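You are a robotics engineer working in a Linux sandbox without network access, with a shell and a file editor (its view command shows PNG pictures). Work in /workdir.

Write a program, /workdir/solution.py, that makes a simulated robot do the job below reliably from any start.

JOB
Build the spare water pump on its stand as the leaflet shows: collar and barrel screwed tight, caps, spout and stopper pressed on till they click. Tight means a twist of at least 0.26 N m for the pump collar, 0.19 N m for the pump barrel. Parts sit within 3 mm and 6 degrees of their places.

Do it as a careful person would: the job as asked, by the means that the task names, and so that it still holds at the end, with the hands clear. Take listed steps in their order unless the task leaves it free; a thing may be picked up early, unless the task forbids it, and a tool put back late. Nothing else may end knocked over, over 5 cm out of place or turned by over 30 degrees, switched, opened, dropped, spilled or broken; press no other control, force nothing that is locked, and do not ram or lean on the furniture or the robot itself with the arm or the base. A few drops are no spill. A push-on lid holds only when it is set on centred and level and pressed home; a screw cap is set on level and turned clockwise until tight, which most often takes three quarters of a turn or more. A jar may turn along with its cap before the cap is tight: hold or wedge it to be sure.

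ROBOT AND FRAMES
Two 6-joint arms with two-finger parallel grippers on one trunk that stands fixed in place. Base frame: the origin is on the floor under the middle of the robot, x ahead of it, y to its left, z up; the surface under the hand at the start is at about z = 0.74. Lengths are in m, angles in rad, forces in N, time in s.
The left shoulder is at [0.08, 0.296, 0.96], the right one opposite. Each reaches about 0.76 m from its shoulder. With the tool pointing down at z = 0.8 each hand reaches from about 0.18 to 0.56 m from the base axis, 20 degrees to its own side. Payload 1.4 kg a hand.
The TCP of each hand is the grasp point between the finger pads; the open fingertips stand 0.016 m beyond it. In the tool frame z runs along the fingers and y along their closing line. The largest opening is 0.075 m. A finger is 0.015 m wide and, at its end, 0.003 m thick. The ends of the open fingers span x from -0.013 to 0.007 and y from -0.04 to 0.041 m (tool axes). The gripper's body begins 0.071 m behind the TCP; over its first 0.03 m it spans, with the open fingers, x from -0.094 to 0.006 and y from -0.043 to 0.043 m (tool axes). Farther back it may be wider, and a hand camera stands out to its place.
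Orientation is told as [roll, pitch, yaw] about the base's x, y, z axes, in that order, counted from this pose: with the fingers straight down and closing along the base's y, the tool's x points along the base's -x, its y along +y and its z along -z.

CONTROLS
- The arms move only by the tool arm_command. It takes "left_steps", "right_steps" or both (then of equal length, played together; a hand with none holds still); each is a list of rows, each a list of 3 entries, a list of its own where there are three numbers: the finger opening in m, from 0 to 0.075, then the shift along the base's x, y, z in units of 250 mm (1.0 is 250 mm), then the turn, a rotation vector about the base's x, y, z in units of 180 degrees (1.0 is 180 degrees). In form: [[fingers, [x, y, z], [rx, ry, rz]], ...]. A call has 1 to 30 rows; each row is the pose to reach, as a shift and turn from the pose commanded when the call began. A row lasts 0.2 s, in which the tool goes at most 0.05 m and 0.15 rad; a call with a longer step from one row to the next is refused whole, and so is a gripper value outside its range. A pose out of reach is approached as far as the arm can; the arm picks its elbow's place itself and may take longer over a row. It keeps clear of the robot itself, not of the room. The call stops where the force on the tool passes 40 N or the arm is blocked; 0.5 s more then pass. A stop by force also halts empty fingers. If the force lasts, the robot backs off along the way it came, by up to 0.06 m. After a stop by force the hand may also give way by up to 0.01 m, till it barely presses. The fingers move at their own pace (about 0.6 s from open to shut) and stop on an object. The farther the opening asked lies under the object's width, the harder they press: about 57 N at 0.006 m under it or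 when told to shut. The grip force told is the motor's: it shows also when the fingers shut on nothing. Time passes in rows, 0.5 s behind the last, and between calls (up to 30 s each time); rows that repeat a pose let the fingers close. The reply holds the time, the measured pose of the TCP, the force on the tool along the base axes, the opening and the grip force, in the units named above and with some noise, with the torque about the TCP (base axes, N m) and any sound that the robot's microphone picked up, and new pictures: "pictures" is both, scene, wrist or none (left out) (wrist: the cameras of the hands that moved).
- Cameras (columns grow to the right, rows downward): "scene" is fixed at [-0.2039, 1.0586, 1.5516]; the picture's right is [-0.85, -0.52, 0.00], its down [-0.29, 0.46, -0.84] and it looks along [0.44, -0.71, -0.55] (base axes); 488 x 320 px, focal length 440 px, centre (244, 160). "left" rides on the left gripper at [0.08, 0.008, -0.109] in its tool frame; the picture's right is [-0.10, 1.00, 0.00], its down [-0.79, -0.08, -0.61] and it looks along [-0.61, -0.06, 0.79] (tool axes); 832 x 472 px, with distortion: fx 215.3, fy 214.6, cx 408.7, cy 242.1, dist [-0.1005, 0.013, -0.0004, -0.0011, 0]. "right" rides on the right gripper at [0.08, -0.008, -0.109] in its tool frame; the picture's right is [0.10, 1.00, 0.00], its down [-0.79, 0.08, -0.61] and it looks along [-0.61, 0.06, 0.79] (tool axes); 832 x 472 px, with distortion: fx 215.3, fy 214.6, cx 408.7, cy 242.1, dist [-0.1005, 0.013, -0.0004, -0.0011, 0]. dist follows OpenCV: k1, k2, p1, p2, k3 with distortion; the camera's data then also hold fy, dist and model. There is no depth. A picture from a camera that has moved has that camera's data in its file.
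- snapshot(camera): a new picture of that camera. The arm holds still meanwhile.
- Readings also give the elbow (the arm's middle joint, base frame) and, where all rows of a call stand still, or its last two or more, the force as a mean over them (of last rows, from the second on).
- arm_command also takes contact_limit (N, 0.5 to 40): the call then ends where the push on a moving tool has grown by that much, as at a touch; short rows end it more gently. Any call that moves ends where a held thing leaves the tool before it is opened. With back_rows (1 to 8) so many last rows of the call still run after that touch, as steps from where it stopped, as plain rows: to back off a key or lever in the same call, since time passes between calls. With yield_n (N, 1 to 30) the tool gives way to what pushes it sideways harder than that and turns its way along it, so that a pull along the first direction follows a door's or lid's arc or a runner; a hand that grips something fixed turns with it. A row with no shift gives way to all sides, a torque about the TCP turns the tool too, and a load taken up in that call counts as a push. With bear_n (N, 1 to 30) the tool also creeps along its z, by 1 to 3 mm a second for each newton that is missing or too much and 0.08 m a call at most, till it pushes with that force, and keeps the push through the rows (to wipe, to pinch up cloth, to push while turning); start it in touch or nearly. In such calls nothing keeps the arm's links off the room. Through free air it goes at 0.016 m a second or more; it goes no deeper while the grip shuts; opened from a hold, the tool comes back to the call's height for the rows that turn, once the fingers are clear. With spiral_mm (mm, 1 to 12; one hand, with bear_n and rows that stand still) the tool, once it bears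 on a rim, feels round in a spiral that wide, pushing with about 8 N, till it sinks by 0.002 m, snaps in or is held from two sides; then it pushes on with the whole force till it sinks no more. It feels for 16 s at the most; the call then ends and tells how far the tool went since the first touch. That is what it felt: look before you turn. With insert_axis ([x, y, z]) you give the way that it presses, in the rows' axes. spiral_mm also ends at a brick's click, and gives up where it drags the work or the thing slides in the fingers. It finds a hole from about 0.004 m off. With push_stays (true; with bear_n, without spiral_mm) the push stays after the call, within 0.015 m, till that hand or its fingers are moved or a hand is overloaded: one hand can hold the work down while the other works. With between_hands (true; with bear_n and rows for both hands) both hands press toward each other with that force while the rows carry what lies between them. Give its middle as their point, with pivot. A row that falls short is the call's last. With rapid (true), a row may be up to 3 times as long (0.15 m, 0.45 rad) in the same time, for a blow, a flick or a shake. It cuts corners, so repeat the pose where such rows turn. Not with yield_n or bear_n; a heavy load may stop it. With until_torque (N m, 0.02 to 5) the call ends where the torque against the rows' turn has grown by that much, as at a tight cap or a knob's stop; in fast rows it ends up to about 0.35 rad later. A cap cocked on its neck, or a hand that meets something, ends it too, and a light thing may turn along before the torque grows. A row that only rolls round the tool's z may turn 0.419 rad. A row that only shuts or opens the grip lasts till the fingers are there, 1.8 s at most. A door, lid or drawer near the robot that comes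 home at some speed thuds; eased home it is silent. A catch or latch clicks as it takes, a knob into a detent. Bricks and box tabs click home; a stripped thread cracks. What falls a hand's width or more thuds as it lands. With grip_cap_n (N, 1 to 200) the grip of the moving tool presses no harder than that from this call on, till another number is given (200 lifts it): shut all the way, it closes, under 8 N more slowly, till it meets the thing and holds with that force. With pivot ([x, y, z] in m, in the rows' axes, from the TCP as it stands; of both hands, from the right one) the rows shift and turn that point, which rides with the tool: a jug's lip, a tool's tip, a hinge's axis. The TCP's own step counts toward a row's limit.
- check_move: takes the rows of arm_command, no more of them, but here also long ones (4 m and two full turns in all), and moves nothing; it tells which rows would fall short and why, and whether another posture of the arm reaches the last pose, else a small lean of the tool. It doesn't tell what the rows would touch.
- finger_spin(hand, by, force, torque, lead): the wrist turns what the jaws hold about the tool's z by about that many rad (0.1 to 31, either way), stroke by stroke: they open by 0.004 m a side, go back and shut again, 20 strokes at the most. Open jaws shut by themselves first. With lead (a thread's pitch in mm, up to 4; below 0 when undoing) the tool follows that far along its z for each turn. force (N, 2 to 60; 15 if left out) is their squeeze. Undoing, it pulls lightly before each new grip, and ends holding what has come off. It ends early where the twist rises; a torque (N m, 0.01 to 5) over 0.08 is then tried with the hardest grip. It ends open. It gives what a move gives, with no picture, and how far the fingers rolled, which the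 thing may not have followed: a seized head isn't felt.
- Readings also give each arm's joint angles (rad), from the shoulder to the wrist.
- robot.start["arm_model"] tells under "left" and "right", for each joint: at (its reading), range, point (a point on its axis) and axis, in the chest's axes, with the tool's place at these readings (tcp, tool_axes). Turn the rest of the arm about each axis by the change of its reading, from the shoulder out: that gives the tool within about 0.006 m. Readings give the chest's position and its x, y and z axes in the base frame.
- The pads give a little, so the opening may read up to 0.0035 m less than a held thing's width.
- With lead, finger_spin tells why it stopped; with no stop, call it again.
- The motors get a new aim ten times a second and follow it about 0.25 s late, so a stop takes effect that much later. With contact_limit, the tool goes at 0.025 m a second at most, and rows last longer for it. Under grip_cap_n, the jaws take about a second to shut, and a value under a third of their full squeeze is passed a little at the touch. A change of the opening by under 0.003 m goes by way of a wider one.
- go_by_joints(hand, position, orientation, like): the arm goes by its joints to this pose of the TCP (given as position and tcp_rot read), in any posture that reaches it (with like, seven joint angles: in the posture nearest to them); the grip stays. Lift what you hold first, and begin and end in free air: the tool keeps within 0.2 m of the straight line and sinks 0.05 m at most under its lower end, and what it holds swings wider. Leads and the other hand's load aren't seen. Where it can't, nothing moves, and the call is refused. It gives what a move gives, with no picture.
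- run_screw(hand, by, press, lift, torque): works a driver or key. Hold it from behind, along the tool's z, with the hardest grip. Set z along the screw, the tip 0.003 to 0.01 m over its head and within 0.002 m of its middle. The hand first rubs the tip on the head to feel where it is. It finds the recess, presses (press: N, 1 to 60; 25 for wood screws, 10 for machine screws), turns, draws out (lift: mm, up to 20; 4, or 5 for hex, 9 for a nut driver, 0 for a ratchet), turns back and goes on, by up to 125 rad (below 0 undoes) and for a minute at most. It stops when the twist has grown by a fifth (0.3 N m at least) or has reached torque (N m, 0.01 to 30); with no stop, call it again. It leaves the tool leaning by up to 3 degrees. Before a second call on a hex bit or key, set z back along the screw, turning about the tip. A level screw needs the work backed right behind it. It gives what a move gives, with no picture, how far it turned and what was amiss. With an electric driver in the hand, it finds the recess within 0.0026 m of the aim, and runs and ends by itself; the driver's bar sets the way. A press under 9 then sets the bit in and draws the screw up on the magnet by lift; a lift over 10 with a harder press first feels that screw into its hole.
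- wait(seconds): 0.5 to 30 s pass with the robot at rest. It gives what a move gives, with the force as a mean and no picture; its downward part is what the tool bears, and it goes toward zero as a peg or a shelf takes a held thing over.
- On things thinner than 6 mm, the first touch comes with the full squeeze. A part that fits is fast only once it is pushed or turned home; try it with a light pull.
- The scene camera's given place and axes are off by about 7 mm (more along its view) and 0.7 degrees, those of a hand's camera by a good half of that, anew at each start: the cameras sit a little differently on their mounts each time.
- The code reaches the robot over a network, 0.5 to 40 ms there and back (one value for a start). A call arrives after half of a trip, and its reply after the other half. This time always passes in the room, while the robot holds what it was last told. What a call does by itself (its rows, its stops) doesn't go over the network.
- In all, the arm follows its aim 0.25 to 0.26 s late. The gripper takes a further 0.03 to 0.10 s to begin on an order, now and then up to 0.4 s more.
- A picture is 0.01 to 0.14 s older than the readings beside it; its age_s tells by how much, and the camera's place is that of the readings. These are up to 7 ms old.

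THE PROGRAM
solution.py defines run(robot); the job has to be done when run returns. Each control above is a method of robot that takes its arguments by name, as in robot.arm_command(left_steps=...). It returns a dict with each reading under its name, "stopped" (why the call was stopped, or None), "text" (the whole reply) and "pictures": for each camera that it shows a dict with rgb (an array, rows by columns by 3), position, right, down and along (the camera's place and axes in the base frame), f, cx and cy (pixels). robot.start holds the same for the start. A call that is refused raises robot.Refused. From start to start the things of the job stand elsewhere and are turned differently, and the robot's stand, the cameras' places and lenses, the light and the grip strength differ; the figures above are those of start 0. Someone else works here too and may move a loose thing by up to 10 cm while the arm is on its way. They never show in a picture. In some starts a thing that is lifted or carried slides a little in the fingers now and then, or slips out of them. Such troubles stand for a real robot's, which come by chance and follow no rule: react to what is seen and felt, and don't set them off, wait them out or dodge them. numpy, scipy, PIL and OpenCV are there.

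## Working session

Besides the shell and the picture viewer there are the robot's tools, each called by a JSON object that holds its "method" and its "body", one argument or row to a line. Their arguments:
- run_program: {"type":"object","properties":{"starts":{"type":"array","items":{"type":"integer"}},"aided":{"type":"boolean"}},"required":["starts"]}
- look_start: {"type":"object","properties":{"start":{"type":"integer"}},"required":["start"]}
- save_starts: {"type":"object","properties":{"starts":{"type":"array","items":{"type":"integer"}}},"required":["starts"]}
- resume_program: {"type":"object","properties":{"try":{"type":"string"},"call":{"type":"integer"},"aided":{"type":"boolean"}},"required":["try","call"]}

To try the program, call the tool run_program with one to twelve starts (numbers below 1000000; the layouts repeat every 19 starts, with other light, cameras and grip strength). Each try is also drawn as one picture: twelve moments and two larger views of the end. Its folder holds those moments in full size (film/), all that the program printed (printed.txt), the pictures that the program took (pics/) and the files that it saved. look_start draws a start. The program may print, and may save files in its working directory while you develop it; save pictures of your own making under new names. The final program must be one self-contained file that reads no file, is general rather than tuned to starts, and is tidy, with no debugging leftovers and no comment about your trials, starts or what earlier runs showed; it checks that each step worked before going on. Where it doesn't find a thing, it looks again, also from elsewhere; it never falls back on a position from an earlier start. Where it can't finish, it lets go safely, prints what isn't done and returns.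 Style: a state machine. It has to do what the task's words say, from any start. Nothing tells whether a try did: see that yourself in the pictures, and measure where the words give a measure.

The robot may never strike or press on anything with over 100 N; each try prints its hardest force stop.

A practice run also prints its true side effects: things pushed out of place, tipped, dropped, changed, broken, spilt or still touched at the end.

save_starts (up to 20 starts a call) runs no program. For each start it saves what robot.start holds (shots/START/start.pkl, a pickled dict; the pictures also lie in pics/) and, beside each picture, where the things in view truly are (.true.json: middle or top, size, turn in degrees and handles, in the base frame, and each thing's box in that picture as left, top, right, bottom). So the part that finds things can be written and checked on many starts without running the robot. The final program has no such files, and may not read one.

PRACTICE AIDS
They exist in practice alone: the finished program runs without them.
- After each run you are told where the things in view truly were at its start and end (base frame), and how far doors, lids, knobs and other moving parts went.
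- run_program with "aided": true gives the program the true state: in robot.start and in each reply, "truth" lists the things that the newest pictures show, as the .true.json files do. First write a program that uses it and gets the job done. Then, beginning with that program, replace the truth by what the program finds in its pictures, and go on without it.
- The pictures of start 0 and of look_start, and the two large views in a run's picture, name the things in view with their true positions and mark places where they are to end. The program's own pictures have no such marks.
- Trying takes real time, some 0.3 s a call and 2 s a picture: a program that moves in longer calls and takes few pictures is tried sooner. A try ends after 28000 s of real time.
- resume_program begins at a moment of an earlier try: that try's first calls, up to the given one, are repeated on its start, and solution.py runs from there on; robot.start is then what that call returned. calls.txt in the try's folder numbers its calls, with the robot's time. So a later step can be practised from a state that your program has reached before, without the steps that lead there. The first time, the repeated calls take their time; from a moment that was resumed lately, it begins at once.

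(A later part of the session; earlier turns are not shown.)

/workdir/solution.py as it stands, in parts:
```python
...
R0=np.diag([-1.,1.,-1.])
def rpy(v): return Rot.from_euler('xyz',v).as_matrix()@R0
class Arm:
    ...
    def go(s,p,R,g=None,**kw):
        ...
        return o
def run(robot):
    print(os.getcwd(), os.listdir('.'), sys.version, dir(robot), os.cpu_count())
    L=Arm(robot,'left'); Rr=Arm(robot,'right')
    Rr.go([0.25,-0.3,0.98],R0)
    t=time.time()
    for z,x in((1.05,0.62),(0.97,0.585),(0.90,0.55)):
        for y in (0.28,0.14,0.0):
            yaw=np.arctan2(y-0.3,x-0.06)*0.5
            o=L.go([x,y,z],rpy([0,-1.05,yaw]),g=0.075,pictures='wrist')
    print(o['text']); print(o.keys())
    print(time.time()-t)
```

View /workdir/v/a.png

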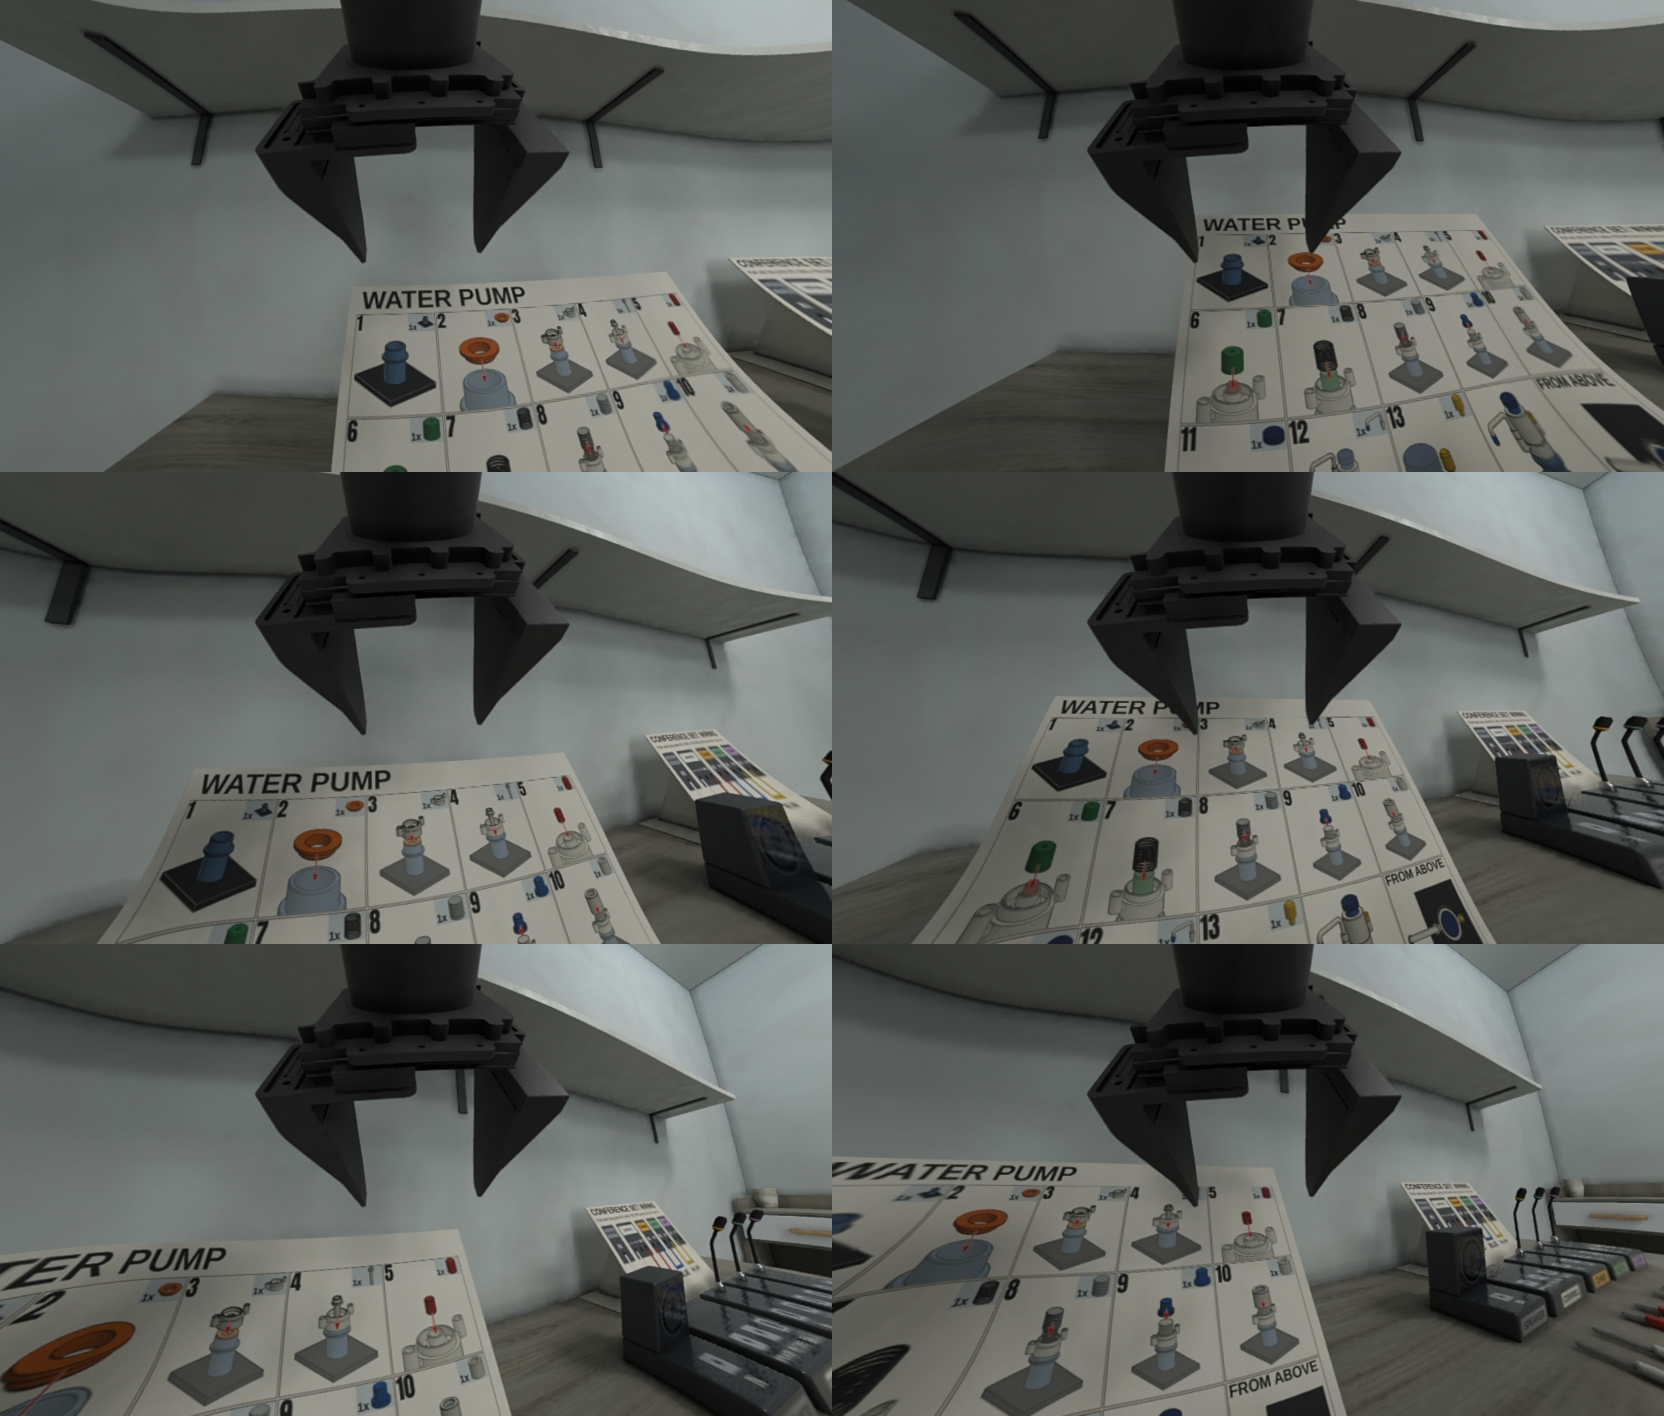

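```bash
cd /workdir; python3 - <<'E'
s=open('solution.py').read()
s=s[:s.index('def run')]+'''
def run(robot):
    L=Arm(robot,'left'); Rr=Arm(robot,'right')
    Rr.go([0.25,-0.3,0.98],R0)
    for z,x in ((0.99,0.69),(0.91,0.635),(0.84,0.59)):
        for y in (0.28,0.14,0.0):
            L.go([x-0.06,y,z+0.06],rpy([0,-0.85,0]))
            o=L.go([x,y,z],rpy([0,-0.85,0]),g=0.075,pictures='wrist',contact_limit=20)
            L.go([x-0.06,y,z+0.06],rpy([0,-0.85,0]))
'''
open('solution.py','w').write(s)
E
```

```text
(no output)
```

{"method": "run_program", "body": {
  "starts": [0]
}}

```text
start 0: the program ran to its end; ended at 58 s after 28 calls; force stops 0; side effects: none; picture: runs/004_start0/film.png
truly, at the start (base frame, m): pump stand middle [0.428, 0.158, 0.794], turned -179.0 degrees; neck seal middle [0.293, 0.393, 0.754], turned 64.0 degrees; dip tube middle [0.223, 0.268, 0.791], turned 111.0 degrees; valve pin middle [0.248, 0.33, 0.758], turned 155.0 degrees; coil spring middle [0.269, 0.205, 0.766], turned -142.0 degrees; pump bellows middle [0.275, 0.085, 0.769], turned -76.0 degrees; pump plunger middle [0.336, 0.032, 0.769], turned 179.0 degrees; pump collar middle [0.475, 0.396, 0.766], turned -108.0 degrees; valve cap middle [0.292, 0.143, 0.76], turned 155.0 degrees; pump barrel middle [0.403, -0.029, 0.774], turned -94.0 degrees; push cap middle [0.324, -0.077, 0.758], turned -34.0 degrees; pump spout middle [0.308, -0.141, 0.784], turned -90.0 degrees; vent stopper middle [0.217, 0.069, 0.761], turned 55.0 degrees; pump board middle [0.342, 0.099, 0.759], turned -90.0 degrees; pump leaflet middle [0.665, 0.138, 0.873], turned -90.0 degrees
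truly, at the end (base frame, m): pump stand middle [0.428, 0.158, 0.794], turned -179.0 degrees; neck seal middle [0.293, 0.393, 0.754], turned 64.0 degrees; dip tube middle [0.223, 0.268, 0.791], turned 111.0 degrees; valve pin middle [0.248, 0.33, 0.758], turned 155.0 degrees; coil spring middle [0.269, 0.205, 0.766], turned -142.0 degrees; pump bellows middle [0.275, 0.085, 0.769], turned -76.0 degrees; pump plunger middle [0.336, 0.032, 0.769], turned 179.0 degrees; pump collar middle [0.475, 0.396, 0.766], turned -108.0 degrees; valve cap middle [0.292, 0.143, 0.76], turned 155.0 degrees; pump barrel middle [0.403, -0.029, 0.774], turned -94.0 degrees; push cap middle [0.324, -0.077, 0.758], turned -34.0 degrees; pump spout middle [0.308, -0.141, 0.784], turned -90.0 degrees; vent stopper middle [0.217, 0.069, 0.761], turned 55.0 degrees; pump board middle [0.342, 0.099, 0.759], turned -90.0 degrees; pump leaflet middle [0.665, 0.138, 0.873], turned -90.0 degrees; white lead middle [0.444, -0.49, 0.743]
[-0.002, -0.842, -0.011] [-3.7, -0.2, -0.5] None [-0.192, 0.318, 0.0, 1.653, 0.34, 1.419, -0.136]
left cmd [0.575 0.28  0.97 ] got [0.5041, 0.3763, 1.0382] [0.007, -0.864, 0.0] [3.0, 0.2, 1.0] None [-0.213, 0.101, 0.0, 1.688, 0.501, 1.415, -0.14]
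left cmd [0.575 0.14  0.97 ] got [0.4982, 0.2357, 1.0346] [0.0, -0.848, -0.014] [-1.7, 0.6, 0.4] None [0.182, 0.079, 0.0, 1.716, 0.504, 1.696, 0.112]
left cmd [0.635 0.14  0.91 ] got [0.5533, 0.2363, 0.9779] [0.002, -0.84, 0.002] [-3.3, 0.3, -1.1] None [0.159, 0.309, 0.0, 1.662, 0.337, 1.693, 0.108]
left cmd [0.575 0.14  0.97 ] got [0.5062, 0.2358, 1.0397] [-0.004, -0.864, -0.009] [4.1, -0.7, 0.7] None [0.178, 0.098, 0.0, 1.686, 0.501, 1.696, 0.112]
left cmd [0.575 0.    0.97 ] got [0.4991, 0.0981, 1.0399] [-0.009, -0.86, -0.007] [-4.3, 3.4, -3.8] None [0.529, 0.274, 0.0, 1.459, 0.616, 1.95, 0.358]
left cmd [0.635 0.    0.91 ] got [0.5531, 0.0986, 0.9775] [0.014, -0.845, -0.004] [-4.1, 1.9, -1.0] None [0.471, 0.485, 0.0, 1.407, 0.466, 1.929, 0.326]
left cmd [0.575 0.    0.97 ] got [0.5045, 0.0944, 1.034] [-0.009, -0.859, -0.007] [4.4, -2.9, 1.9] None [0.531, 0.302, 0.0, 1.447, 0.602, 1.951, 0.36]
left cmd [0.53 0.28 0.9 ] got [0.4545, 0.3755, 0.9737] [0.009, -0.86, 0.002] [-0.7, -1.3, 0.7] None [-0.244, -0.054, 0.0, 2.103, 0.246, 1.396, -0.159]
left cmd [0.59 0.28 0.84] got [0.5079, 0.3738, 0.9074] [-0.005, -0.841, -0.009] [-3.1, 0.1, -0.6] None [-0.209, 0.239, 0.0, 2.049, 0.026, 1.403, -0.148]
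left cmd [0.53 0.28 0.9 ] got [0.4591, 0.3769, 0.9681] [0.007, -0.862, 0.0] [4.9, 0.4, 1.1] None [-0.246, -0.031, 0.0, 2.105, 0.222, 1.393, -0.162]
left cmd [0.53 0.14 0.9 ] got [0.4512, 0.2357, 0.9665] [0.0, -0.852, -0.012] [-0.5, 0.8, -0.8] None [0.209, -0.065, 0.0, 2.138, 0.225, 1.717, 0.131]
left cmd [0.59 0.14 0.84] got [0.5065, 0.2381, 0.9056] [0.009, -0.841, 0.0] [-3.2, 0.1, 0.1] None [0.178, 0.229, 0.0, 2.068, 0.012, 1.712, 0.12]
left cmd [0.53 0.14 0.9 ] got [0.4597, 0.2356, 0.9707] [-0.003, -0.864, -0.009] [3.7, 0.3, 0.6] None [0.206, -0.044, 0.0, 2.108, 0.222, 1.717, 0.129]
left cmd [0.53 0.   0.9 ] got [0.4544, 0.0962, 0.9684] [-0.012, -0.86, -0.006] [-1.5, 1.3, 0.3] None [0.595, 0.159, 0.0, 1.883, 0.328, 1.995, 0.41]
left cmd [0.59 0.   0.84] got [0.5106, 0.098, 0.906] [0.014, -0.846, -0.005] [-2.9, 1.6, -0.2] None [0.522, 0.414, 0.0, 1.803, 0.155, 1.963, 0.363]
left cmd [0.53 0.   0.9 ] got [0.4581, 0.0933, 0.9643] [-0.007, -0.855, -0.007] [3.6, -2.2, -0.3] None [0.597, 0.183, 0.0, 1.868, 0.325, 1.998, 0.412]
```

```bash
cd /workdir; head -12 runs/004_start0/printed.txt | cut -c1-400
```

```text
right cmd [ 0.25 -0.3   0.98] got [0.2546, -0.3022, 0.9796] [-0.017, -0.014, -0.003] [1.5, 1.1, 1.5] None [0.002, -0.14, 0.0, 1.957, 1.312, 1.588, 0.007]
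left cmd [0.63 0.28 1.05] got [0.6252, 0.276, 1.052] [-0.011, -0.845, 0.007] [2.0, 0.0, 0.8] None [0.049, 0.616, 0.0, 0.916, 0.764, 1.602, 0.037]
left cmd [0.69 0.28 0.99] got [0.6898, 0.2774, 0.9956] [-0.01, -0.864, 0.014] [-9.3, 0.3, -2.2] None [0.042, 0.944, 0.0, 0.585, 0.749, 1.602, 0.037]
left cmd [0.63 0.28 1.05] got [0.636, 0.2796, 1.0458] [-0.01, -0.86, 0.014] [7.5, -1.4, 2.3] None [0.042, 0.648, 0.0, 0.902, 0.731, 1.602, 0.037]
left cmd [0.63 0.14 1.05] got [0.6297, 0.1402, 1.0559] [-0.012, -0.858, -0.002] [-6.4, 2.9, -2.4] None [0.321, 0.843, 0.0, 0.51, 0.955, 1.799, 0.213]
left cmd [0.69 0.14 0.99] got [0.6543, 0.1388, 1.0285] [-0.014, -0.864, 0.009] [-2.9, 1.3, -0.9] None [0.311, 1.009, 0.0, 0.312, 0.977, 1.799, 0.211]
left cmd [0.63 0.14 1.05] got [0.5994, 0.14, 1.0689] [0.005, -0.834, -0.014] [1.3, 0.3, -0.4] None [0.344, 0.698, 0.0, 0.695, 0.944, 1.817, 0.225]
left cmd [0.63 0.   1.05] got [0.5922, 0.0955, 1.0832] [-0.005, -0.852, -0.008] [1.2, 0.5, 0.7] None [0.435, 0.881, 0.0, 0.298, 1.155, 1.883, 0.29]
left cmd [0.69 0.   0.99] got [0.6157, 0.0932, 1.0603] [-0.016, -0.871, 0.01] [-2.0, 0.7, -0.3] None [0.422, 0.955, 0.0, 0.276, 1.084, 1.881, 0.288]
left cmd [0.63 0.   1.05] got [0.5562, 0.0966, 1.1197] [-0.011, -0.864, -0.007] [1.0, 0.0, 3.2] None [0.468, 0.698, 0.0, 0.476, 1.155, 1.906, 0.311]
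left cmd [0.575 0.28  0.97 ] got [0.4996, 0.376, 1.0326] [0.0, -0.834, 0.008] [1.0, 0.4, 0.3] None [-0.215, 0.106, 0.0, 1.686, 0.527, 1.419, -0.14]
left cmd [0.635 0.28  0.91 ] got [0.5535, 0.3761, 0.9768] [-0.002, -0.842, -0.011] [-3.7, -0.2, -0.5] None [-0.192, 0.318, 0.0, 1.653, 0.34, 1.419, -0.136]
```

```bash
cd /workdir; mkdir -p dev; cat > dev/kin.py <<'E'
import numpy as np
from scipy.spatial.transform import Rotation as Rot
R0=np.diag([-1.,1.,-1.])
def rpy(v): return Rot.from_euler('xyz',v).as_matrix()@R0
def torpy(R): return Rot.from_matrix(R@R0.T).as_euler('xyz')
def rv(w): return Rot.from_rotvec(w).as_matrix()
def logm(R): return Rot.from_matrix(R).as_rotvec()
SG={'left':1.,'right':-1.}
L1,L2,OFF,L3,L4=0.264,0.2523,0.2402,0.0741,0.167
LO=np.array([-2.583,-1.536,0.035,-1.536,0.035,-2.059]);HI=np.array([3.019,2.059,3.054,1.536,3.107,2.059])
def fk(side,q):
    s=SG[side]; a=-s*q[0]
    e=np.array([np.cos(a),np.sin(a),0]);n=np.array([-np.sin(a),np.cos(a),0]);z=np.array([0,0,1.])
    d=lambda t:np.sin(t)*e+np.cos(t)*z
    P2=np.array([0.06,0.3*s,0.96])+0.02*e;P3=P2+L1*d(q[1]);P4=P3+L2*d(q[1]+q[2]-OFF)
    phi=q[1]+q[2]+q[3];u=d(phi);W=P4+L3*u
    dl=s*(q[4]-np.pi/2)
    tz=u*np.cos(dl)+n*np.sin(dl); x0=d(phi+np.pi/2); y0=np.cross(tz,x0)
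    r=-s*q[5]
    tx=x0*np.cos(r)+y0*np.sin(r)
    return W+L4*tz,np.column_stack([tx,np.cross(tz,tx),tz])
def ik(side,p,R):
    s=SG[side];tz=R[:,2];W=np.array(p)-L4*tz-np.array([0.06,0.3*s,0.96])
    a=np.arctan2(W[1],W[0]);e=np.array([np.cos(a),np.sin(a),0]);n=np.array([-np.sin(a),np.cos(a),0]);z=np.array([0,0,1.])
    dl=np.arcsin(np.clip(tz@n,-1,1));phi=np.arctan2(tz@e,tz[2])%(2*np.pi)
    r=W@e-0.02-L3*np.sin(phi);h=W[2]-L3*np.cos(phi);D=np.hypot(r,h)
    c=(D*D-L1*L1-L2*L2)/(2*L1*L2)
    if abs(c)>1: return None
    b=np.arccos(c);q1=np.arctan2(r,h)-np.arctan2(L2*np.sin(b),L1+L2*np.cos(b));q2=b+OFF
    x0=np.sin(phi+np.pi/2)*e+np.cos(phi+np.pi/2)*z;y0=np.cross(tz,x0)
    return np.array([-s*a,q1,q2,phi-q1-q2,np.pi/2+s*dl,-s*np.arctan2(R[:,0]@y0,R[:,0]@x0)])
def margin(side,p,R):
    q=ik(side,p,R)
    if q is None: return -1
    m=np.minimum(q-LO,HI-q); m[2]=min(m[2],q[2]-OFF-0.05)
    return m.min()
E
cat > /tmp/t.py <<'E'
import sys; sys.path.insert(0,'/workdir/dev')
from kin import *
import pickle
np.set_printoptions(precision=4,suppress=True,linewidth=200)
for s in range(0,19,3):
    st=pickle.load(open(f'/workdir/shots/{s}/start.pkl','rb'))
    for side in SG:
        q=np.delete(st['arm_model'][side]['at'],2)
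        p,R=fk(side,q)
        print(side,p-st[side+'_position'],torpy(R)-st[side+'_tcp_rot'],ik(side,st[side+'_position'],rpy(st[side+'_tcp_rot']))-q)
q=np.delete([0.621, 0.588, 0.0, 1.702, -0.185, 1.861, 0.175],2);p,R=fk('left',q);print(p,torpy(R),'[0.5478, -0.0, 0.9066] [-0.014, -1.061, -0.272]')
# reach vs height, tilt
for z in (0.76,0.8,0.85,0.9,0.93,0.96,1.0):
    out=[]
    for t in (0,5,10,15,20,30,45,60):
        ok=[r for r in np.arange(0.05,0.8,0.005) if margin('left',[0.06+r,0.3,z],rpy([0,-np.radians(t),0]))>0.03]
        out.append('%d:%.3f-%.3f'%(t,min(ok),max(ok)) if ok else '-')
    print(z,out)
E
python3 /tmp/t.py
```

```text
left [ 0.0437  0.     -0.0007] [-0.0007 -0.0006 -0.0009] [ 0.0346 -0.1612  0.1661 -0.0047  0.0009  0.0354]
right [ 0.044   0.0002 -0.0009] [-0.0007 -0.0006  0.0007] [ 0.0934 -0.1166  0.1512 -0.0335 -0.0023  0.0941]
left [ 0.0443  0.0001 -0.0018] [0.0009 0.001  0.0012] [-0.0406 -0.1632  0.1634 -0.0012 -0.0004 -0.0418]
right [ 0.0443  0.     -0.0004] [ 0.0009 -0.0001 -0.0007] [ 0.0102 -0.17    0.1408  0.0292  0.001   0.0095]
left [ 0.0439  0.0002 -0.0013] [-0.0007  0.0007  0.0011] [-0.0844 -0.1428  0.1398  0.0002  0.0003 -0.0855]
right [ 0.0442  0.0003 -0.0006] [-0.0003 -0.0005  0.0013] [ 0.0719 -0.1498  0.1588 -0.0095 -0.0001  0.0732]
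left [ 0.0436  0.0002 -0.0011] [0.0002 0.0007 0.0002] [-0.1104 -0.121   0.1167  0.0018 -0.0018 -0.1106]
right [ 0.0442 -0.0004 -0.0011] [ 0.0002 -0.0002  0.0003] [-0.0734 -0.1491  0.1483 -0.0006  0.0002 -0.0731]
left [ 0.0438  0.0002 -0.0017] [0.     0.0004 0.0006] [-0.0725 -0.1487  0.1458  0.001   0.0002 -0.0731]
right [ 0.0442  0.0003 -0.0007] [-0.0001 -0.0001  0.0015] [ 0.0726 -0.1465  0.1597 -0.0139  0.0008  0.0741]
left [ 0.0436  0.0002 -0.0011] [ 0.0007 -0.0008  0.0015] [-0.0755 -0.1439  0.145   0.0001  0.0006 -0.077 ]
right [ 0.0439  0.0003 -0.0005] [ 0.0004 -0.0003  0.0007] [ 0.0723 -0.1489  0.1659 -0.0175  0.0011  0.073 ]
left [ 0.0442 -0.0001 -0.0001] [-0.0005  0.0005  0.0002] [ 0.0946 -0.1163  0.1525 -0.0351  0.002   0.0944]
right [ 0.0442  0.0001 -0.0007] [0.0008 0.0006 0.0013] [ 0.0297 -0.1655  0.1614  0.0033  0.0011  0.0311]
[ 0.5691 -0.0055  0.9442] [-0.0131 -1.0611 -0.272 ] [0.5478, -0.0, 0.9066] [-0.014, -1.061, -0.272]
0.76 ['0:0.105-0.530', '5:0.125-0.555', '10:0.150-0.575', '15:0.170-0.595', '20:0.195-0.615', '30:0.235-0.655', '45:0.280-0.705', '60:0.380-0.735']
0.8 ['0:0.065-0.525', '5:0.090-0.550', '10:0.115-0.570', '15:0.140-0.590', '20:0.170-0.610', '30:0.220-0.650', '45:0.285-0.705', '60:0.340-0.740']
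0.85 ['0:0.050-0.515', '5:0.050-0.540', '10:0.050-0.560', '15:0.050-0.580', '20:0.075-0.605', '30:0.120-0.645', '45:0.265-0.700', '60:0.325-0.740']
0.9 ['0:0.050-0.490', '5:0.050-0.520', '10:0.055-0.545', '15:0.060-0.565', '20:0.060-0.590', '30:0.095-0.630', '45:0.165-0.690', '60:0.300-0.740']
0.93 ['0:0.065-0.470', '5:0.065-0.505', '10:0.065-0.530', '15:0.070-0.555', '20:0.070-0.575', '30:0.085-0.620', '45:0.150-0.685', '60:0.250-0.735']
0.96 ['0:0.095-0.440', '5:0.090-0.480', '10:0.085-0.515', '15:0.080-0.540', '20:0.080-0.565', '30:0.085-0.610', '45:0.130-0.675', '60:0.200-0.730']
1.0 ['0:0.155-0.380', '5:0.135-0.435', '10:0.120-0.480', '15:0.110-0.515', '20:0.100-0.540', '30:0.085-0.590', '45:0.120-0.660', '60:0.175-0.715']
```

```bash
cd /workdir; python3 - <<'E'
s=open('dev/kin.py').read()
s=s.replace("L1,L2,OFF,L3,L4=0.264,0.2523,0.2402,0.0741,0.167","L1,L2,OFF,L3,L4,LX=0.264,0.2523,0.2402,0.0741,0.166,0.044")
s=s.replace("return W+L4*tz,","return W+L4*tz+LX*tx,").replace("np.array(p)-L4*tz-","np.array(p)-L4*tz-LX*R[:,0]-")
open('dev/kin.py','w').write(s)
E
python3 /tmp/t.py
cat > dev/basic.py <<'E'
from kin import *
np.set_printoptions(precision=4,suppress=True,linewidth=200)
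class Arm:
    def __init__(s,robot,side):
        s.r=robot; s.side=side; s.g=0.075; s.take(robot.start); s.p=s.mp.copy(); s.R=s.mR.copy()
    def take(s,o):
        s.o=o; s.mp=np.array(o[s.side+'_position']); s.mR=rpy(o[s.side+'_tcp_rot'])
    def go(s,p,R,g=None,step=0.04,quiet=False,hold=0,**kw):
        g=s.g if g is None else g; s.g=g
        p=np.array(p,float)
        if margin(s.side,p,R)<0.02: print('UNREACHABLE',p,ik(s.side,p,R)); return None
        while True:
            d=p-s.p; w=logm(R@s.R.T)
            n=max(1,int(np.ceil(max(np.linalg.norm(d)/step,np.linalg.norm(w)/0.13))))
            m=min(n,30-hold)
            rows=[[g,list(d*(i+1)/n/0.25),list(w*(i+1)/n/np.pi)] for i in range(m)]
            rows+=[rows[-1]]*hold
            o=s.r.arm_command(**{s.side+'_steps':rows},**(kw if m==n else {k:v for k,v in kw.items() if k!='pictures'}))
            s.p=s.p+d*m/n; s.R=rv(w*m/n)@s.R; s.take(o)
            if o['stopped']: s.p=s.mp.copy(); s.R=s.mR.copy(); break
            if m==n: break
        if not quiet: print(s.side,'cmd',s.p,'got',o[s.side+'_position'],o[s.side+'_tcp_rot'],o[s.side+'_contact_force'],o[s.side+'_finger_gap'],o['stopped'])
        return o
E
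cat > solution.py <<'E'
import sys,pickle; sys.path.insert(0,'/workdir/dev')
from basic import *
def run(robot):
    L=Arm(robot,'left'); Rr=Arm(robot,'right')
    Rr.go([0.25,-0.3,0.98],R0)
    log=[]
    for z,x in ((0.97,0.68),(0.895,0.625),(0.83,0.58)):
        for y in (0.28,0.14,0.02):
            R=rpy([0,-1.0 if x>0.65 else -0.85,-0.2*(0.28-y)/0.26])
            L.go([x-0.06,y,z+0.06],R)
            o=L.go([x,y,z],R,g=0.075,pictures='wrist')
            if o: log.append(dict(o))
            L.go([x-0.06,y,z+0.06],R)
    pickle.dump(log,open('log.pkl','wb'))
E
```

```text
left [-0.0003  0.0002  0.    ] [-0.0007 -0.0006 -0.0009] [ 0.0007  0.0018 -0.0019  0.0008  0.0006  0.0015]
right [ 0.     -0.      0.0001] [-0.0007 -0.0006  0.0007] [-0.0004 -0.0003  0.0009 -0.0007 -0.001   0.0003]
left [ 0.0003 -0.0001  0.    ] [0.0009 0.001  0.0012] [-0.0009 -0.0017  0.0018 -0.0009 -0.0011 -0.002 ]
right [0.0003 0.     0.0002] [ 0.0009 -0.0001 -0.0007] [ 0.0006 -0.0008  0.0015 -0.0005  0.0009 -0.0001]
left [-0.      0.      0.0002] [-0.0007  0.0007  0.0011] [ 0.0005 -0.0009  0.0017 -0.0018  0.0003 -0.0006]
right [0.0002 0.0002 0.0004] [-0.0003 -0.0005  0.0013] [-0.0008 -0.0011  0.0031 -0.0017 -0.0005  0.0005]
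left [-0.0004 -0.0001  0.0001] [0.0002 0.0007 0.0002] [ 0.0004  0.0008 -0.0006 -0.0007 -0.0006  0.0002]
right [ 0.0002 -0.0001  0.0002] [ 0.0002 -0.0002  0.0003] [ 0.0001 -0.0008  0.0019 -0.001   0.0002  0.0004]
left [-0.0001 -0.     -0.    ] [0.     0.0004 0.0006] [ 0.0002  0.0001 -0.0003 -0.0001 -0.0002 -0.0004]
right [0.0002 0.0003 0.    ] [-0.0001 -0.0001  0.0015] [-0.0008 -0.0012  0.0016 -0.0004 -0.0001  0.0007]
left [-0.0003  0.      0.0003] [ 0.0007 -0.0008  0.0015] [ 0.0007  0.002  -0.0008 -0.0001 -0.0003 -0.0008]
right [-0.0001  0.0001  0.0002] [ 0.0004 -0.0003  0.0007] [-0.0005  0.0003  0.0006 -0.0005  0.0002  0.0002]
left [0.0002 0.0002 0.0001] [-0.0005  0.0005  0.0002] [ 0.0009  0.      0.0003 -0.0003  0.0007  0.0007]
right [0.0002 0.0001 0.0001] [0.0008 0.0006 0.0013] [ 0.     -0.0012  0.0017 -0.0009  0.0009  0.0013]
[0.5476 0.0005 0.9063] [-0.0131 -1.0611 -0.272 ] [0.5478, -0.0, 0.9066] [-0.014, -1.061, -0.272]
0.76 ['0:0.060-0.490', '5:0.080-0.510', '10:0.100-0.530', '15:0.125-0.550', '20:0.145-0.575', '30:0.190-0.615', '45:0.255-0.670', '60:0.320-0.720']
0.8 ['0:0.050-0.485', '5:0.050-0.505', '10:0.060-0.525', '15:0.085-0.545', '20:0.110-0.570', '30:0.165-0.610', '45:0.245-0.670', '60:0.300-0.720']
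0.85 ['0:0.050-0.470', '5:0.050-0.495', '10:0.050-0.515', '15:0.050-0.535', '20:0.050-0.555', '30:0.070-0.600', '45:0.140-0.665', '60:0.290-0.715']
0.9 ['0:0.050-0.450', '5:0.050-0.475', '10:0.050-0.500', '15:0.050-0.520', '20:0.050-0.540', '30:0.050-0.585', '45:0.120-0.650', '60:0.185-0.710']
0.93 ['0:0.050-0.425', '5:0.050-0.455', '10:0.050-0.485', '15:0.050-0.505', '20:0.050-0.530', '30:0.050-0.575', '45:0.100-0.645', '60:0.170-0.705']
0.96 ['0:0.050-0.400', '5:0.050-0.435', '10:0.050-0.465', '15:0.050-0.490', '20:0.050-0.515', '30:0.050-0.560', '45:0.090-0.630', '60:0.155-0.695']
1.0 ['0:0.110-0.340', '5:0.095-0.390', '10:0.085-0.430', '15:0.075-0.460', '20:0.065-0.490', '30:0.055-0.540', '45:0.090-0.610', '60:0.125-0.680']
```

{"method": "run_program", "body": {
  "starts": [0]
}}

```text
start 0: the program ran to its end; ended at 34 s after 27 calls; force stops 0; side effects: none; picture: runs/005_start0/film.png
truly, at the start (base frame, m): pump stand middle [0.428, 0.158, 0.794], turned -179.0 degrees; neck seal middle [0.293, 0.393, 0.754], turned 64.0 degrees; dip tube middle [0.223, 0.268, 0.791], turned 111.0 degrees; valve pin middle [0.248, 0.33, 0.758], turned 155.0 degrees; coil spring middle [0.269, 0.205, 0.766], turned -142.0 degrees; pump bellows middle [0.275, 0.085, 0.769], turned -76.0 degrees; pump plunger middle [0.336, 0.032, 0.769], turned 179.0 degrees; pump collar middle [0.475, 0.396, 0.766], turned -108.0 degrees; valve cap middle [0.292, 0.143, 0.76], turned 155.0 degrees; pump barrel middle [0.403, -0.029, 0.774], turned -94.0 degrees; push cap middle [0.324, -0.077, 0.758], turned -34.0 degrees; pump spout middle [0.308, -0.141, 0.784], turned -90.0 degrees; vent stopper middle [0.217, 0.069, 0.761], turned 55.0 degrees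; pump board middle [0.342, 0.099, 0.759], turned -90.0 degrees; pump leaflet middle [0.665, 0.138, 0.873], turned -90.0 degrees
truly, at the end (base frame, m): pump stand middle [0.428, 0.158, 0.794], turned -179.0 degrees; neck seal middle [0.293, 0.393, 0.754], turned 64.0 degrees; dip tube middle [0.223, 0.268, 0.791], turned 111.0 degrees; valve pin middle [0.248, 0.33, 0.758], turned 155.0 degrees; coil spring middle [0.269, 0.205, 0.766], turned -142.0 degrees; pump bellows middle [0.275, 0.085, 0.769], turned -76.0 degrees; pump plunger middle [0.336, 0.032, 0.769], turned 179.0 degrees; pump collar middle [0.475, 0.396, 0.766], turned -108.0 degrees; valve cap middle [0.292, 0.143, 0.76], turned 155.0 degrees; pump barrel middle [0.403, -0.029, 0.774], turned -94.0 degrees; push cap middle [0.324, -0.077, 0.758], turned -34.0 degrees; pump spout middle [0.308, -0.141, 0.784], turned -90.0 degrees; vent stopper middle [0.217, 0.069, 0.761], turned 55.0 degrees; pump leaflet middle [0.665, 0.138, 0.873], turned -90.0 degrees; pump board middle [0.342, 0.099, 0.759], turned -90.0 degrees; white lead middle [0.444, -0.49, 0.743]
49] [-0.01, -1.013, -0.112] [-5.8, 2.8, -2.0] 0.0752 None
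left cmd [0.68 0.14 0.97] got [0.6734, 0.1414, 0.9712] [-0.002, -0.991, -0.096] [-8.9, 2.8, -2.3] 0.0752 None
left cmd [0.62 0.14 1.03] got [0.6248, 0.139, 1.029] [-0.009, -1.012, -0.11] [6.0, -1.2, 1.4] 0.0752 None
left cmd [0.62 0.02 1.03] got [0.6179, 0.0185, 1.0343] [-0.007, -1.009, -0.206] [-7.9, 6.0, -4.0] 0.0752 None
UNREACHABLE [0.68 0.02 0.97] None
left cmd [0.62 0.02 1.03] got [0.6175, 0.0176, 1.0345] [-0.007, -1.009, -0.207] [-4.8, 3.8, -2.3] 0.0752 None
left cmd [0.565 0.28  0.955] got [0.5647, 0.2818, 0.9487] [0.01, -0.831, 0.002] [5.0, -0.3, 1.3] 0.0752 None
left cmd [0.625 0.28  0.895] got [0.6174, 0.2809, 0.8966] [0.009, -0.838, 0.002] [-5.8, -0.7, -1.0] 0.0752 None
left cmd [0.565 0.28  0.955] got [0.5703, 0.2817, 0.9541] [0.007, -0.861, 0.002] [5.2, -0.3, 0.2] 0.0752 None
left cmd [0.565 0.14  0.955] got [0.5621, 0.1393, 0.9557] [-0.011, -0.86, -0.112] [-3.8, 1.8, -0.8] 0.0752 None
left cmd [0.625 0.14  0.895] got [0.6203, 0.1412, 0.8966] [0.003, -0.843, -0.1] [-3.1, 1.5, 1.1] 0.0752 None
left cmd [0.565 0.14  0.955] got [0.5707, 0.1391, 0.9543] [-0.009, -0.86, -0.111] [4.4, -1.4, 0.1] 0.0752 None
left cmd [0.565 0.02  0.955] got [0.564, 0.0206, 0.9603] [-0.003, -0.855, -0.208] [-6.7, 4.5, -2.1] 0.0752 None
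left cmd [0.625 0.02  0.895] got [0.6212, 0.0232, 0.8998] [0.012, -0.841, -0.199] [-7.0, 4.9, -1.0] 0.0752 None
left cmd [0.565 0.02  0.955] got [0.5683, 0.017, 0.9522] [-0.007, -0.859, -0.208] [-0.3, 0.7, -0.5] 0.0752 None
left cmd [0.52 0.28 0.89] got [0.5186, 0.2808, 0.8831] [0.007, -0.829, 0.005] [4.1, -0.3, -0.3] 0.0752 None
left cmd [0.58 0.28 0.83] got [0.5727, 0.279, 0.8316] [0.005, -0.837, 0.004] [-5.5, 0.1, 1.0] 0.0752 None
left cmd [0.52 0.28 0.89] got [0.5233, 0.2799, 0.8911] [0.004, -0.862, 0.004] [4.1, -0.2, -1.1] 0.0752 None
left cmd [0.52 0.14 0.89] got [0.5176, 0.1401, 0.8936] [-0.007, -0.866, -0.115] [-1.6, 2.0, 0.0] 0.0752 None
left cmd [0.58 0.14 0.83] got [0.5741, 0.1412, 0.8343] [0.003, -0.852, -0.103] [-6.7, 1.9, 4.0] 0.0752 None
left cmd [0.52 0.14 0.89] got [0.5228, 0.1394, 0.8886] [-0.007, -0.864, -0.113] [5.0, -1.3, -1.4] 0.0752 None
left cmd [0.52 0.02 0.89] got [0.5194, 0.019, 0.896] [-0.016, -0.859, -0.2] [-5.4, 4.3, -0.8] 0.0752 None
left cmd [0.58 0.02 0.83] got [0.5769, 0.0212, 0.8326] [0.003, -0.843, -0.192] [-6.6, 3.5, 1.4] 0.0752 None
left cmd [0.52 0.02 0.89] got [0.5255, 0.0162, 0.8859] [-0.012, -0.855, -0.201] [2.4, -0.5, -1.4] 0.0752 None
```

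```bash
cd /workdir; cat > /tmp/t.py <<'E'
import sys; sys.path.insert(0,'/workdir/dev')
from kin import *
import pickle,cv2
log=pickle.load(open('/workdir/runs/005_start0/log.pkl','rb'))
# virtual camera looking along leaflet normal
a=np.radians(33)
nz=np.array([np.cos(a),0,-np.sin(a)]); rx=np.array([0,-1.,0]); dn=np.cross(nz,rx)
out=[]
for o in log:
    p=o['pictures']['left']
    C=np.column_stack([p['right'],p['down'],p['along']])
    V=np.column_stack([rx,dn,nz])
    K=np.array([[p['f'],0,p['cx']],[0,p['fy'],p['cy']],[0,0,1]])
    f=430
    Kn=np.array([[f,0,480],[0,f,330],[0,0,1]])
    m1,m2=cv2.initUndistortRectifyMap(K,np.array(p['dist']),V.T@C,Kn,(960,560),cv2.CV_32FC1)
    im=cv2.remap(p['rgb'],m1,m2,cv2.INTER_CUBIC)
    out.append(np.clip(im*1.6,0,255).astype(np.uint8))
from PIL import Image
print(len(out))
Image.fromarray(np.vstack([np.hstack(out[0:2]),np.hstack(out[2:4]),np.hstack([out[4],out[7]]),np.hstack(out[5:7])])).save('/workdir/v/a.png')
E
python3 /tmp/t.py
```

```text
8
```

View /workdir/v/a.png

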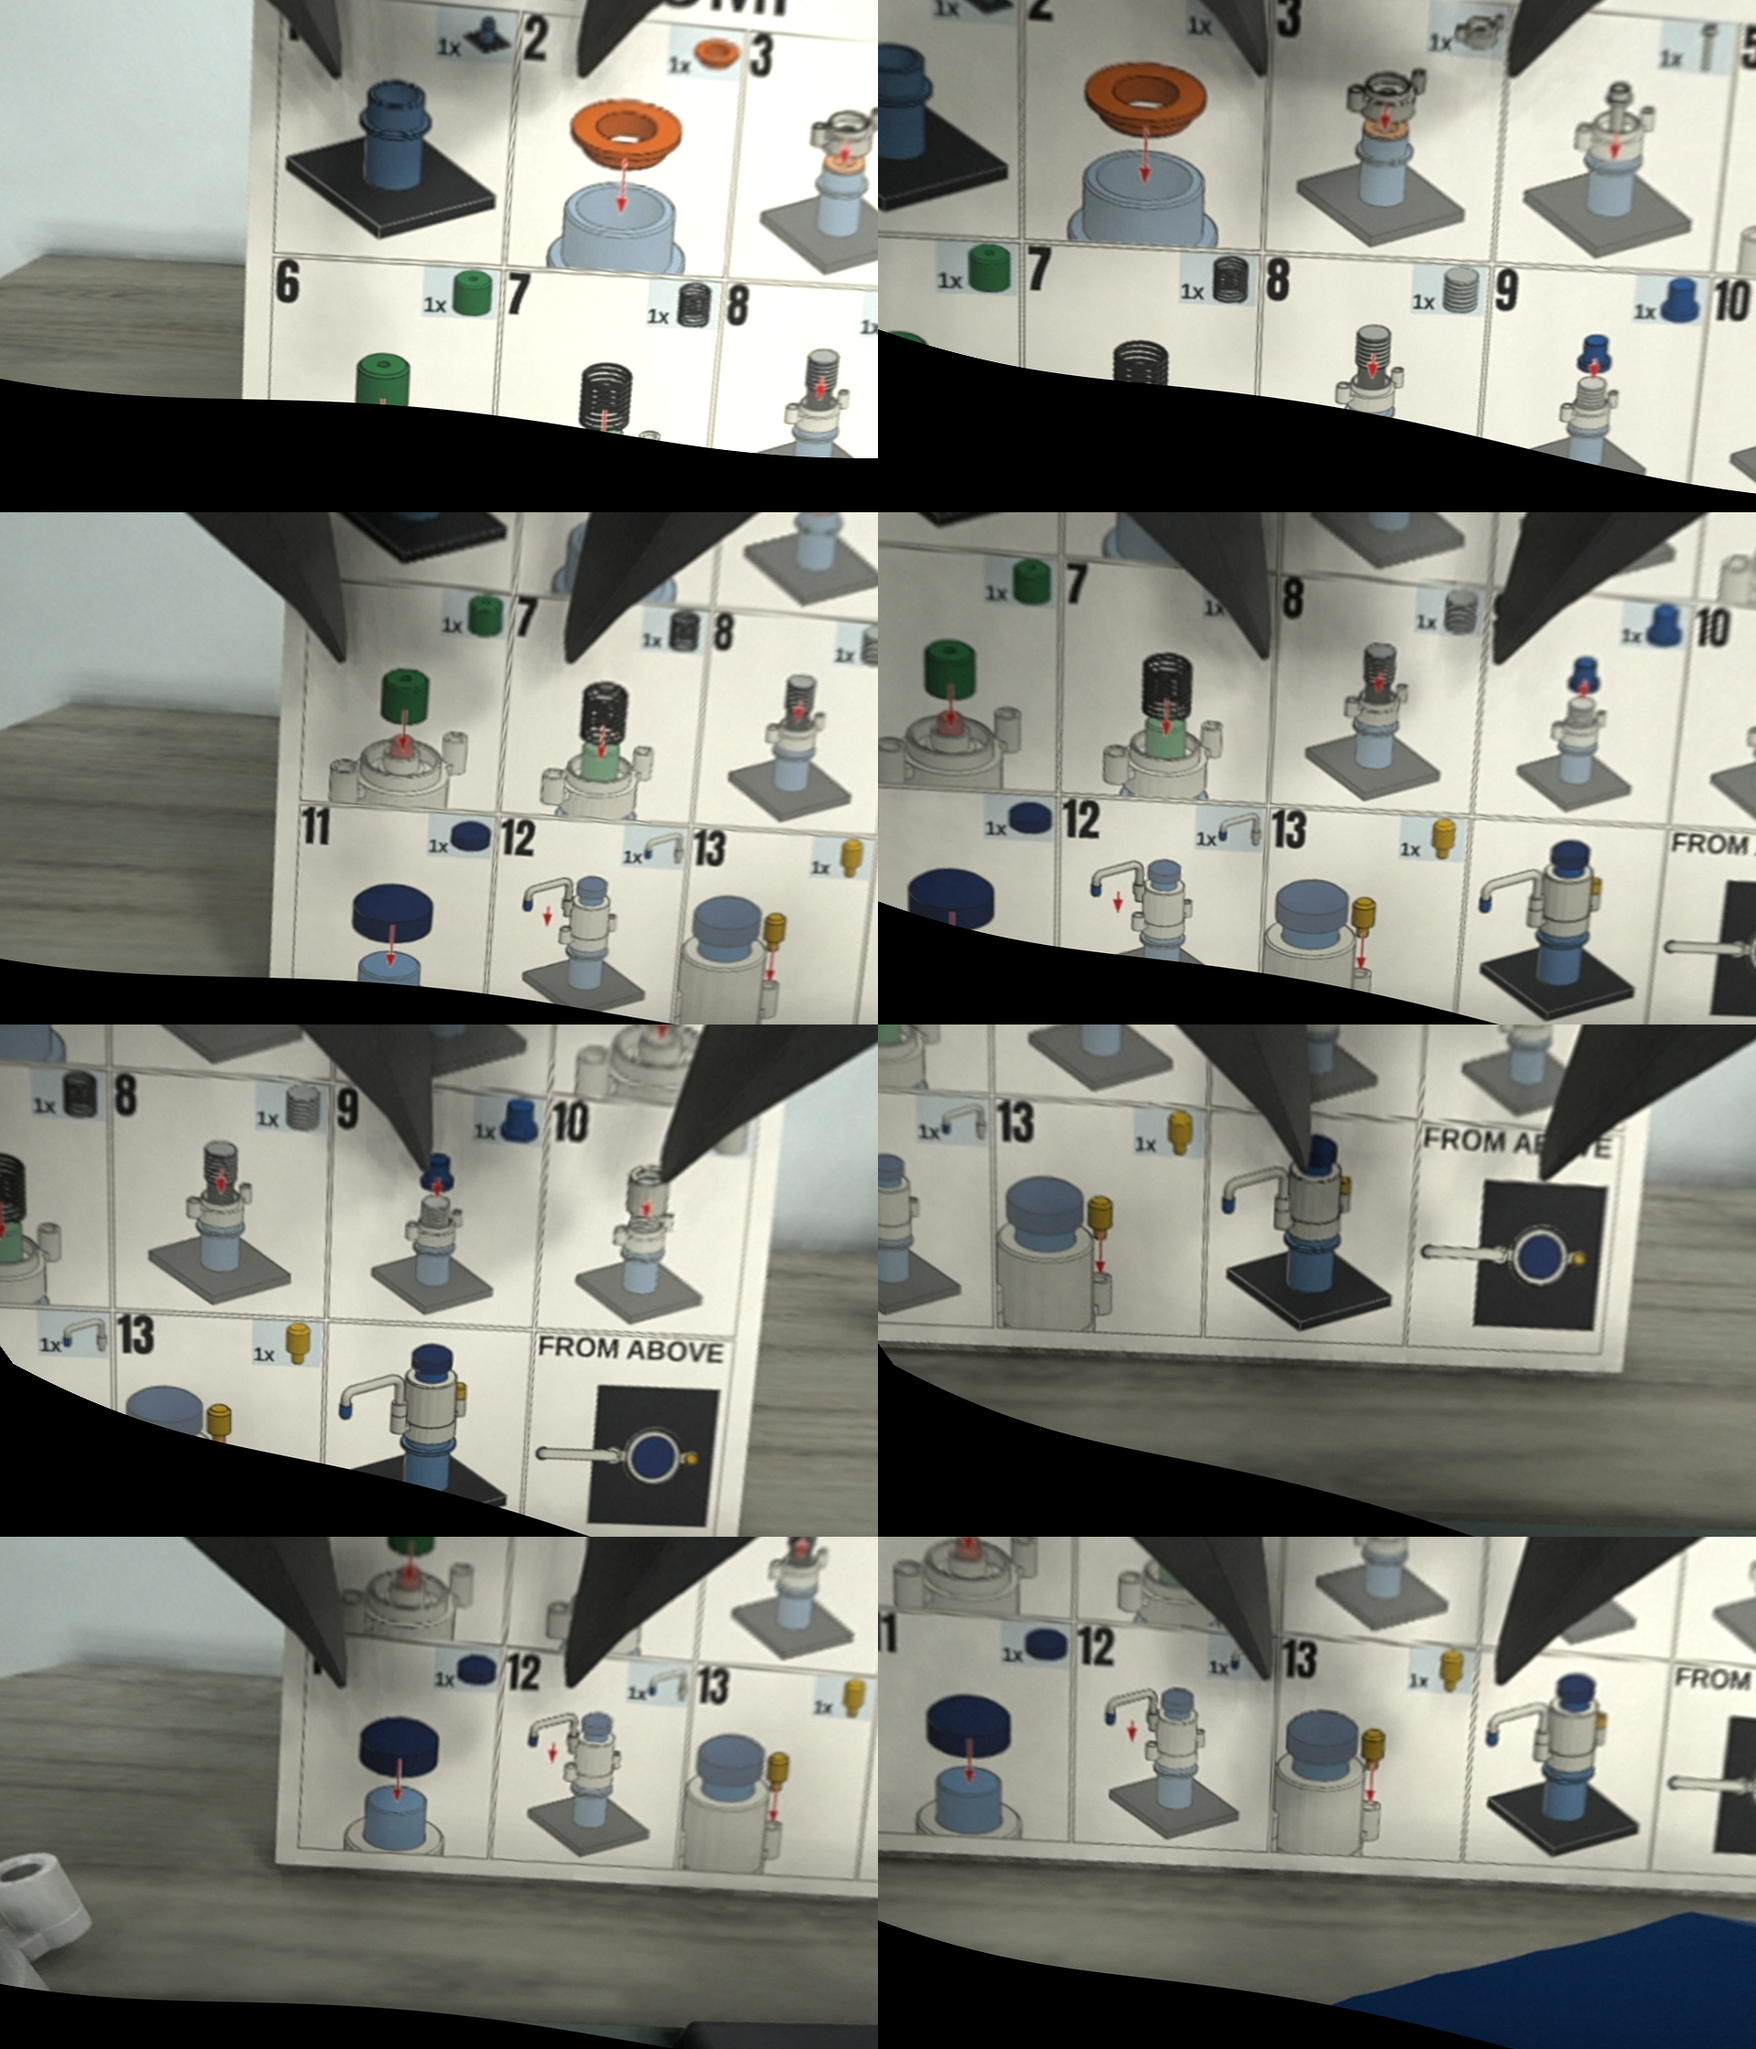

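```bash
cd /workdir; cat > solution.py <<'E'
import sys,pickle; sys.path.insert(0,'/workdir/dev')
from basic import *
def run(robot):
    L=Arm(robot,'left'); Rr=Arm(robot,'right')
    T={t['name']:t for t in robot.start['truth']}
    Rr.go([0.2,-0.45,0.98],R0)
    log=[]
    def shots(A,names):
        for n in names:
            c=np.array(T[n]['centre']); top=T[n]['foot_top_z'][1]
            a=np.arctan2(c[1]-0.3*SG[A.side],c[0]-0.06)
            for pitch,dy,fw in ((0,0,0.0),(0,0,0.06),(-0.5,0.0,0.04),(-0.3,1.2,0.02),(-0.3,-1.2,0.02)):
                R=rpy([0,pitch,a+dy]); 
                p=np.array([c[0]+fw*np.cos(a+dy),c[1]+fw*np.sin(a+dy),max(top+0.035,0.83)])
                if margin(A.side,p,R)<0.03: continue
                A.go([A.p[0],A.p[1],0.9],A.R,quiet=True)
                A.go([p[0],p[1],0.9],R,quiet=True)
                o=A.go(p,R,pictures='wrist',quiet=True)
                if o: log.append(dict(o,name=n,side=A.side))
    shots(L,['pump stand','pump collar','neck seal','dip tube','valve pin','coil spring','valve cap'])
    L.go([L.p[0],L.p[1],0.95],L.R);L.go([0.2,0.45,0.98],R0)
    shots(Rr,['pump barrel','pump plunger','pump bellows','push cap','pump spout','vent stopper'])
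    pickle.dump(log,open('log.pkl','wb'))
    print(log[-1]['truth'][:2])
E
```

```text
(no output)
```

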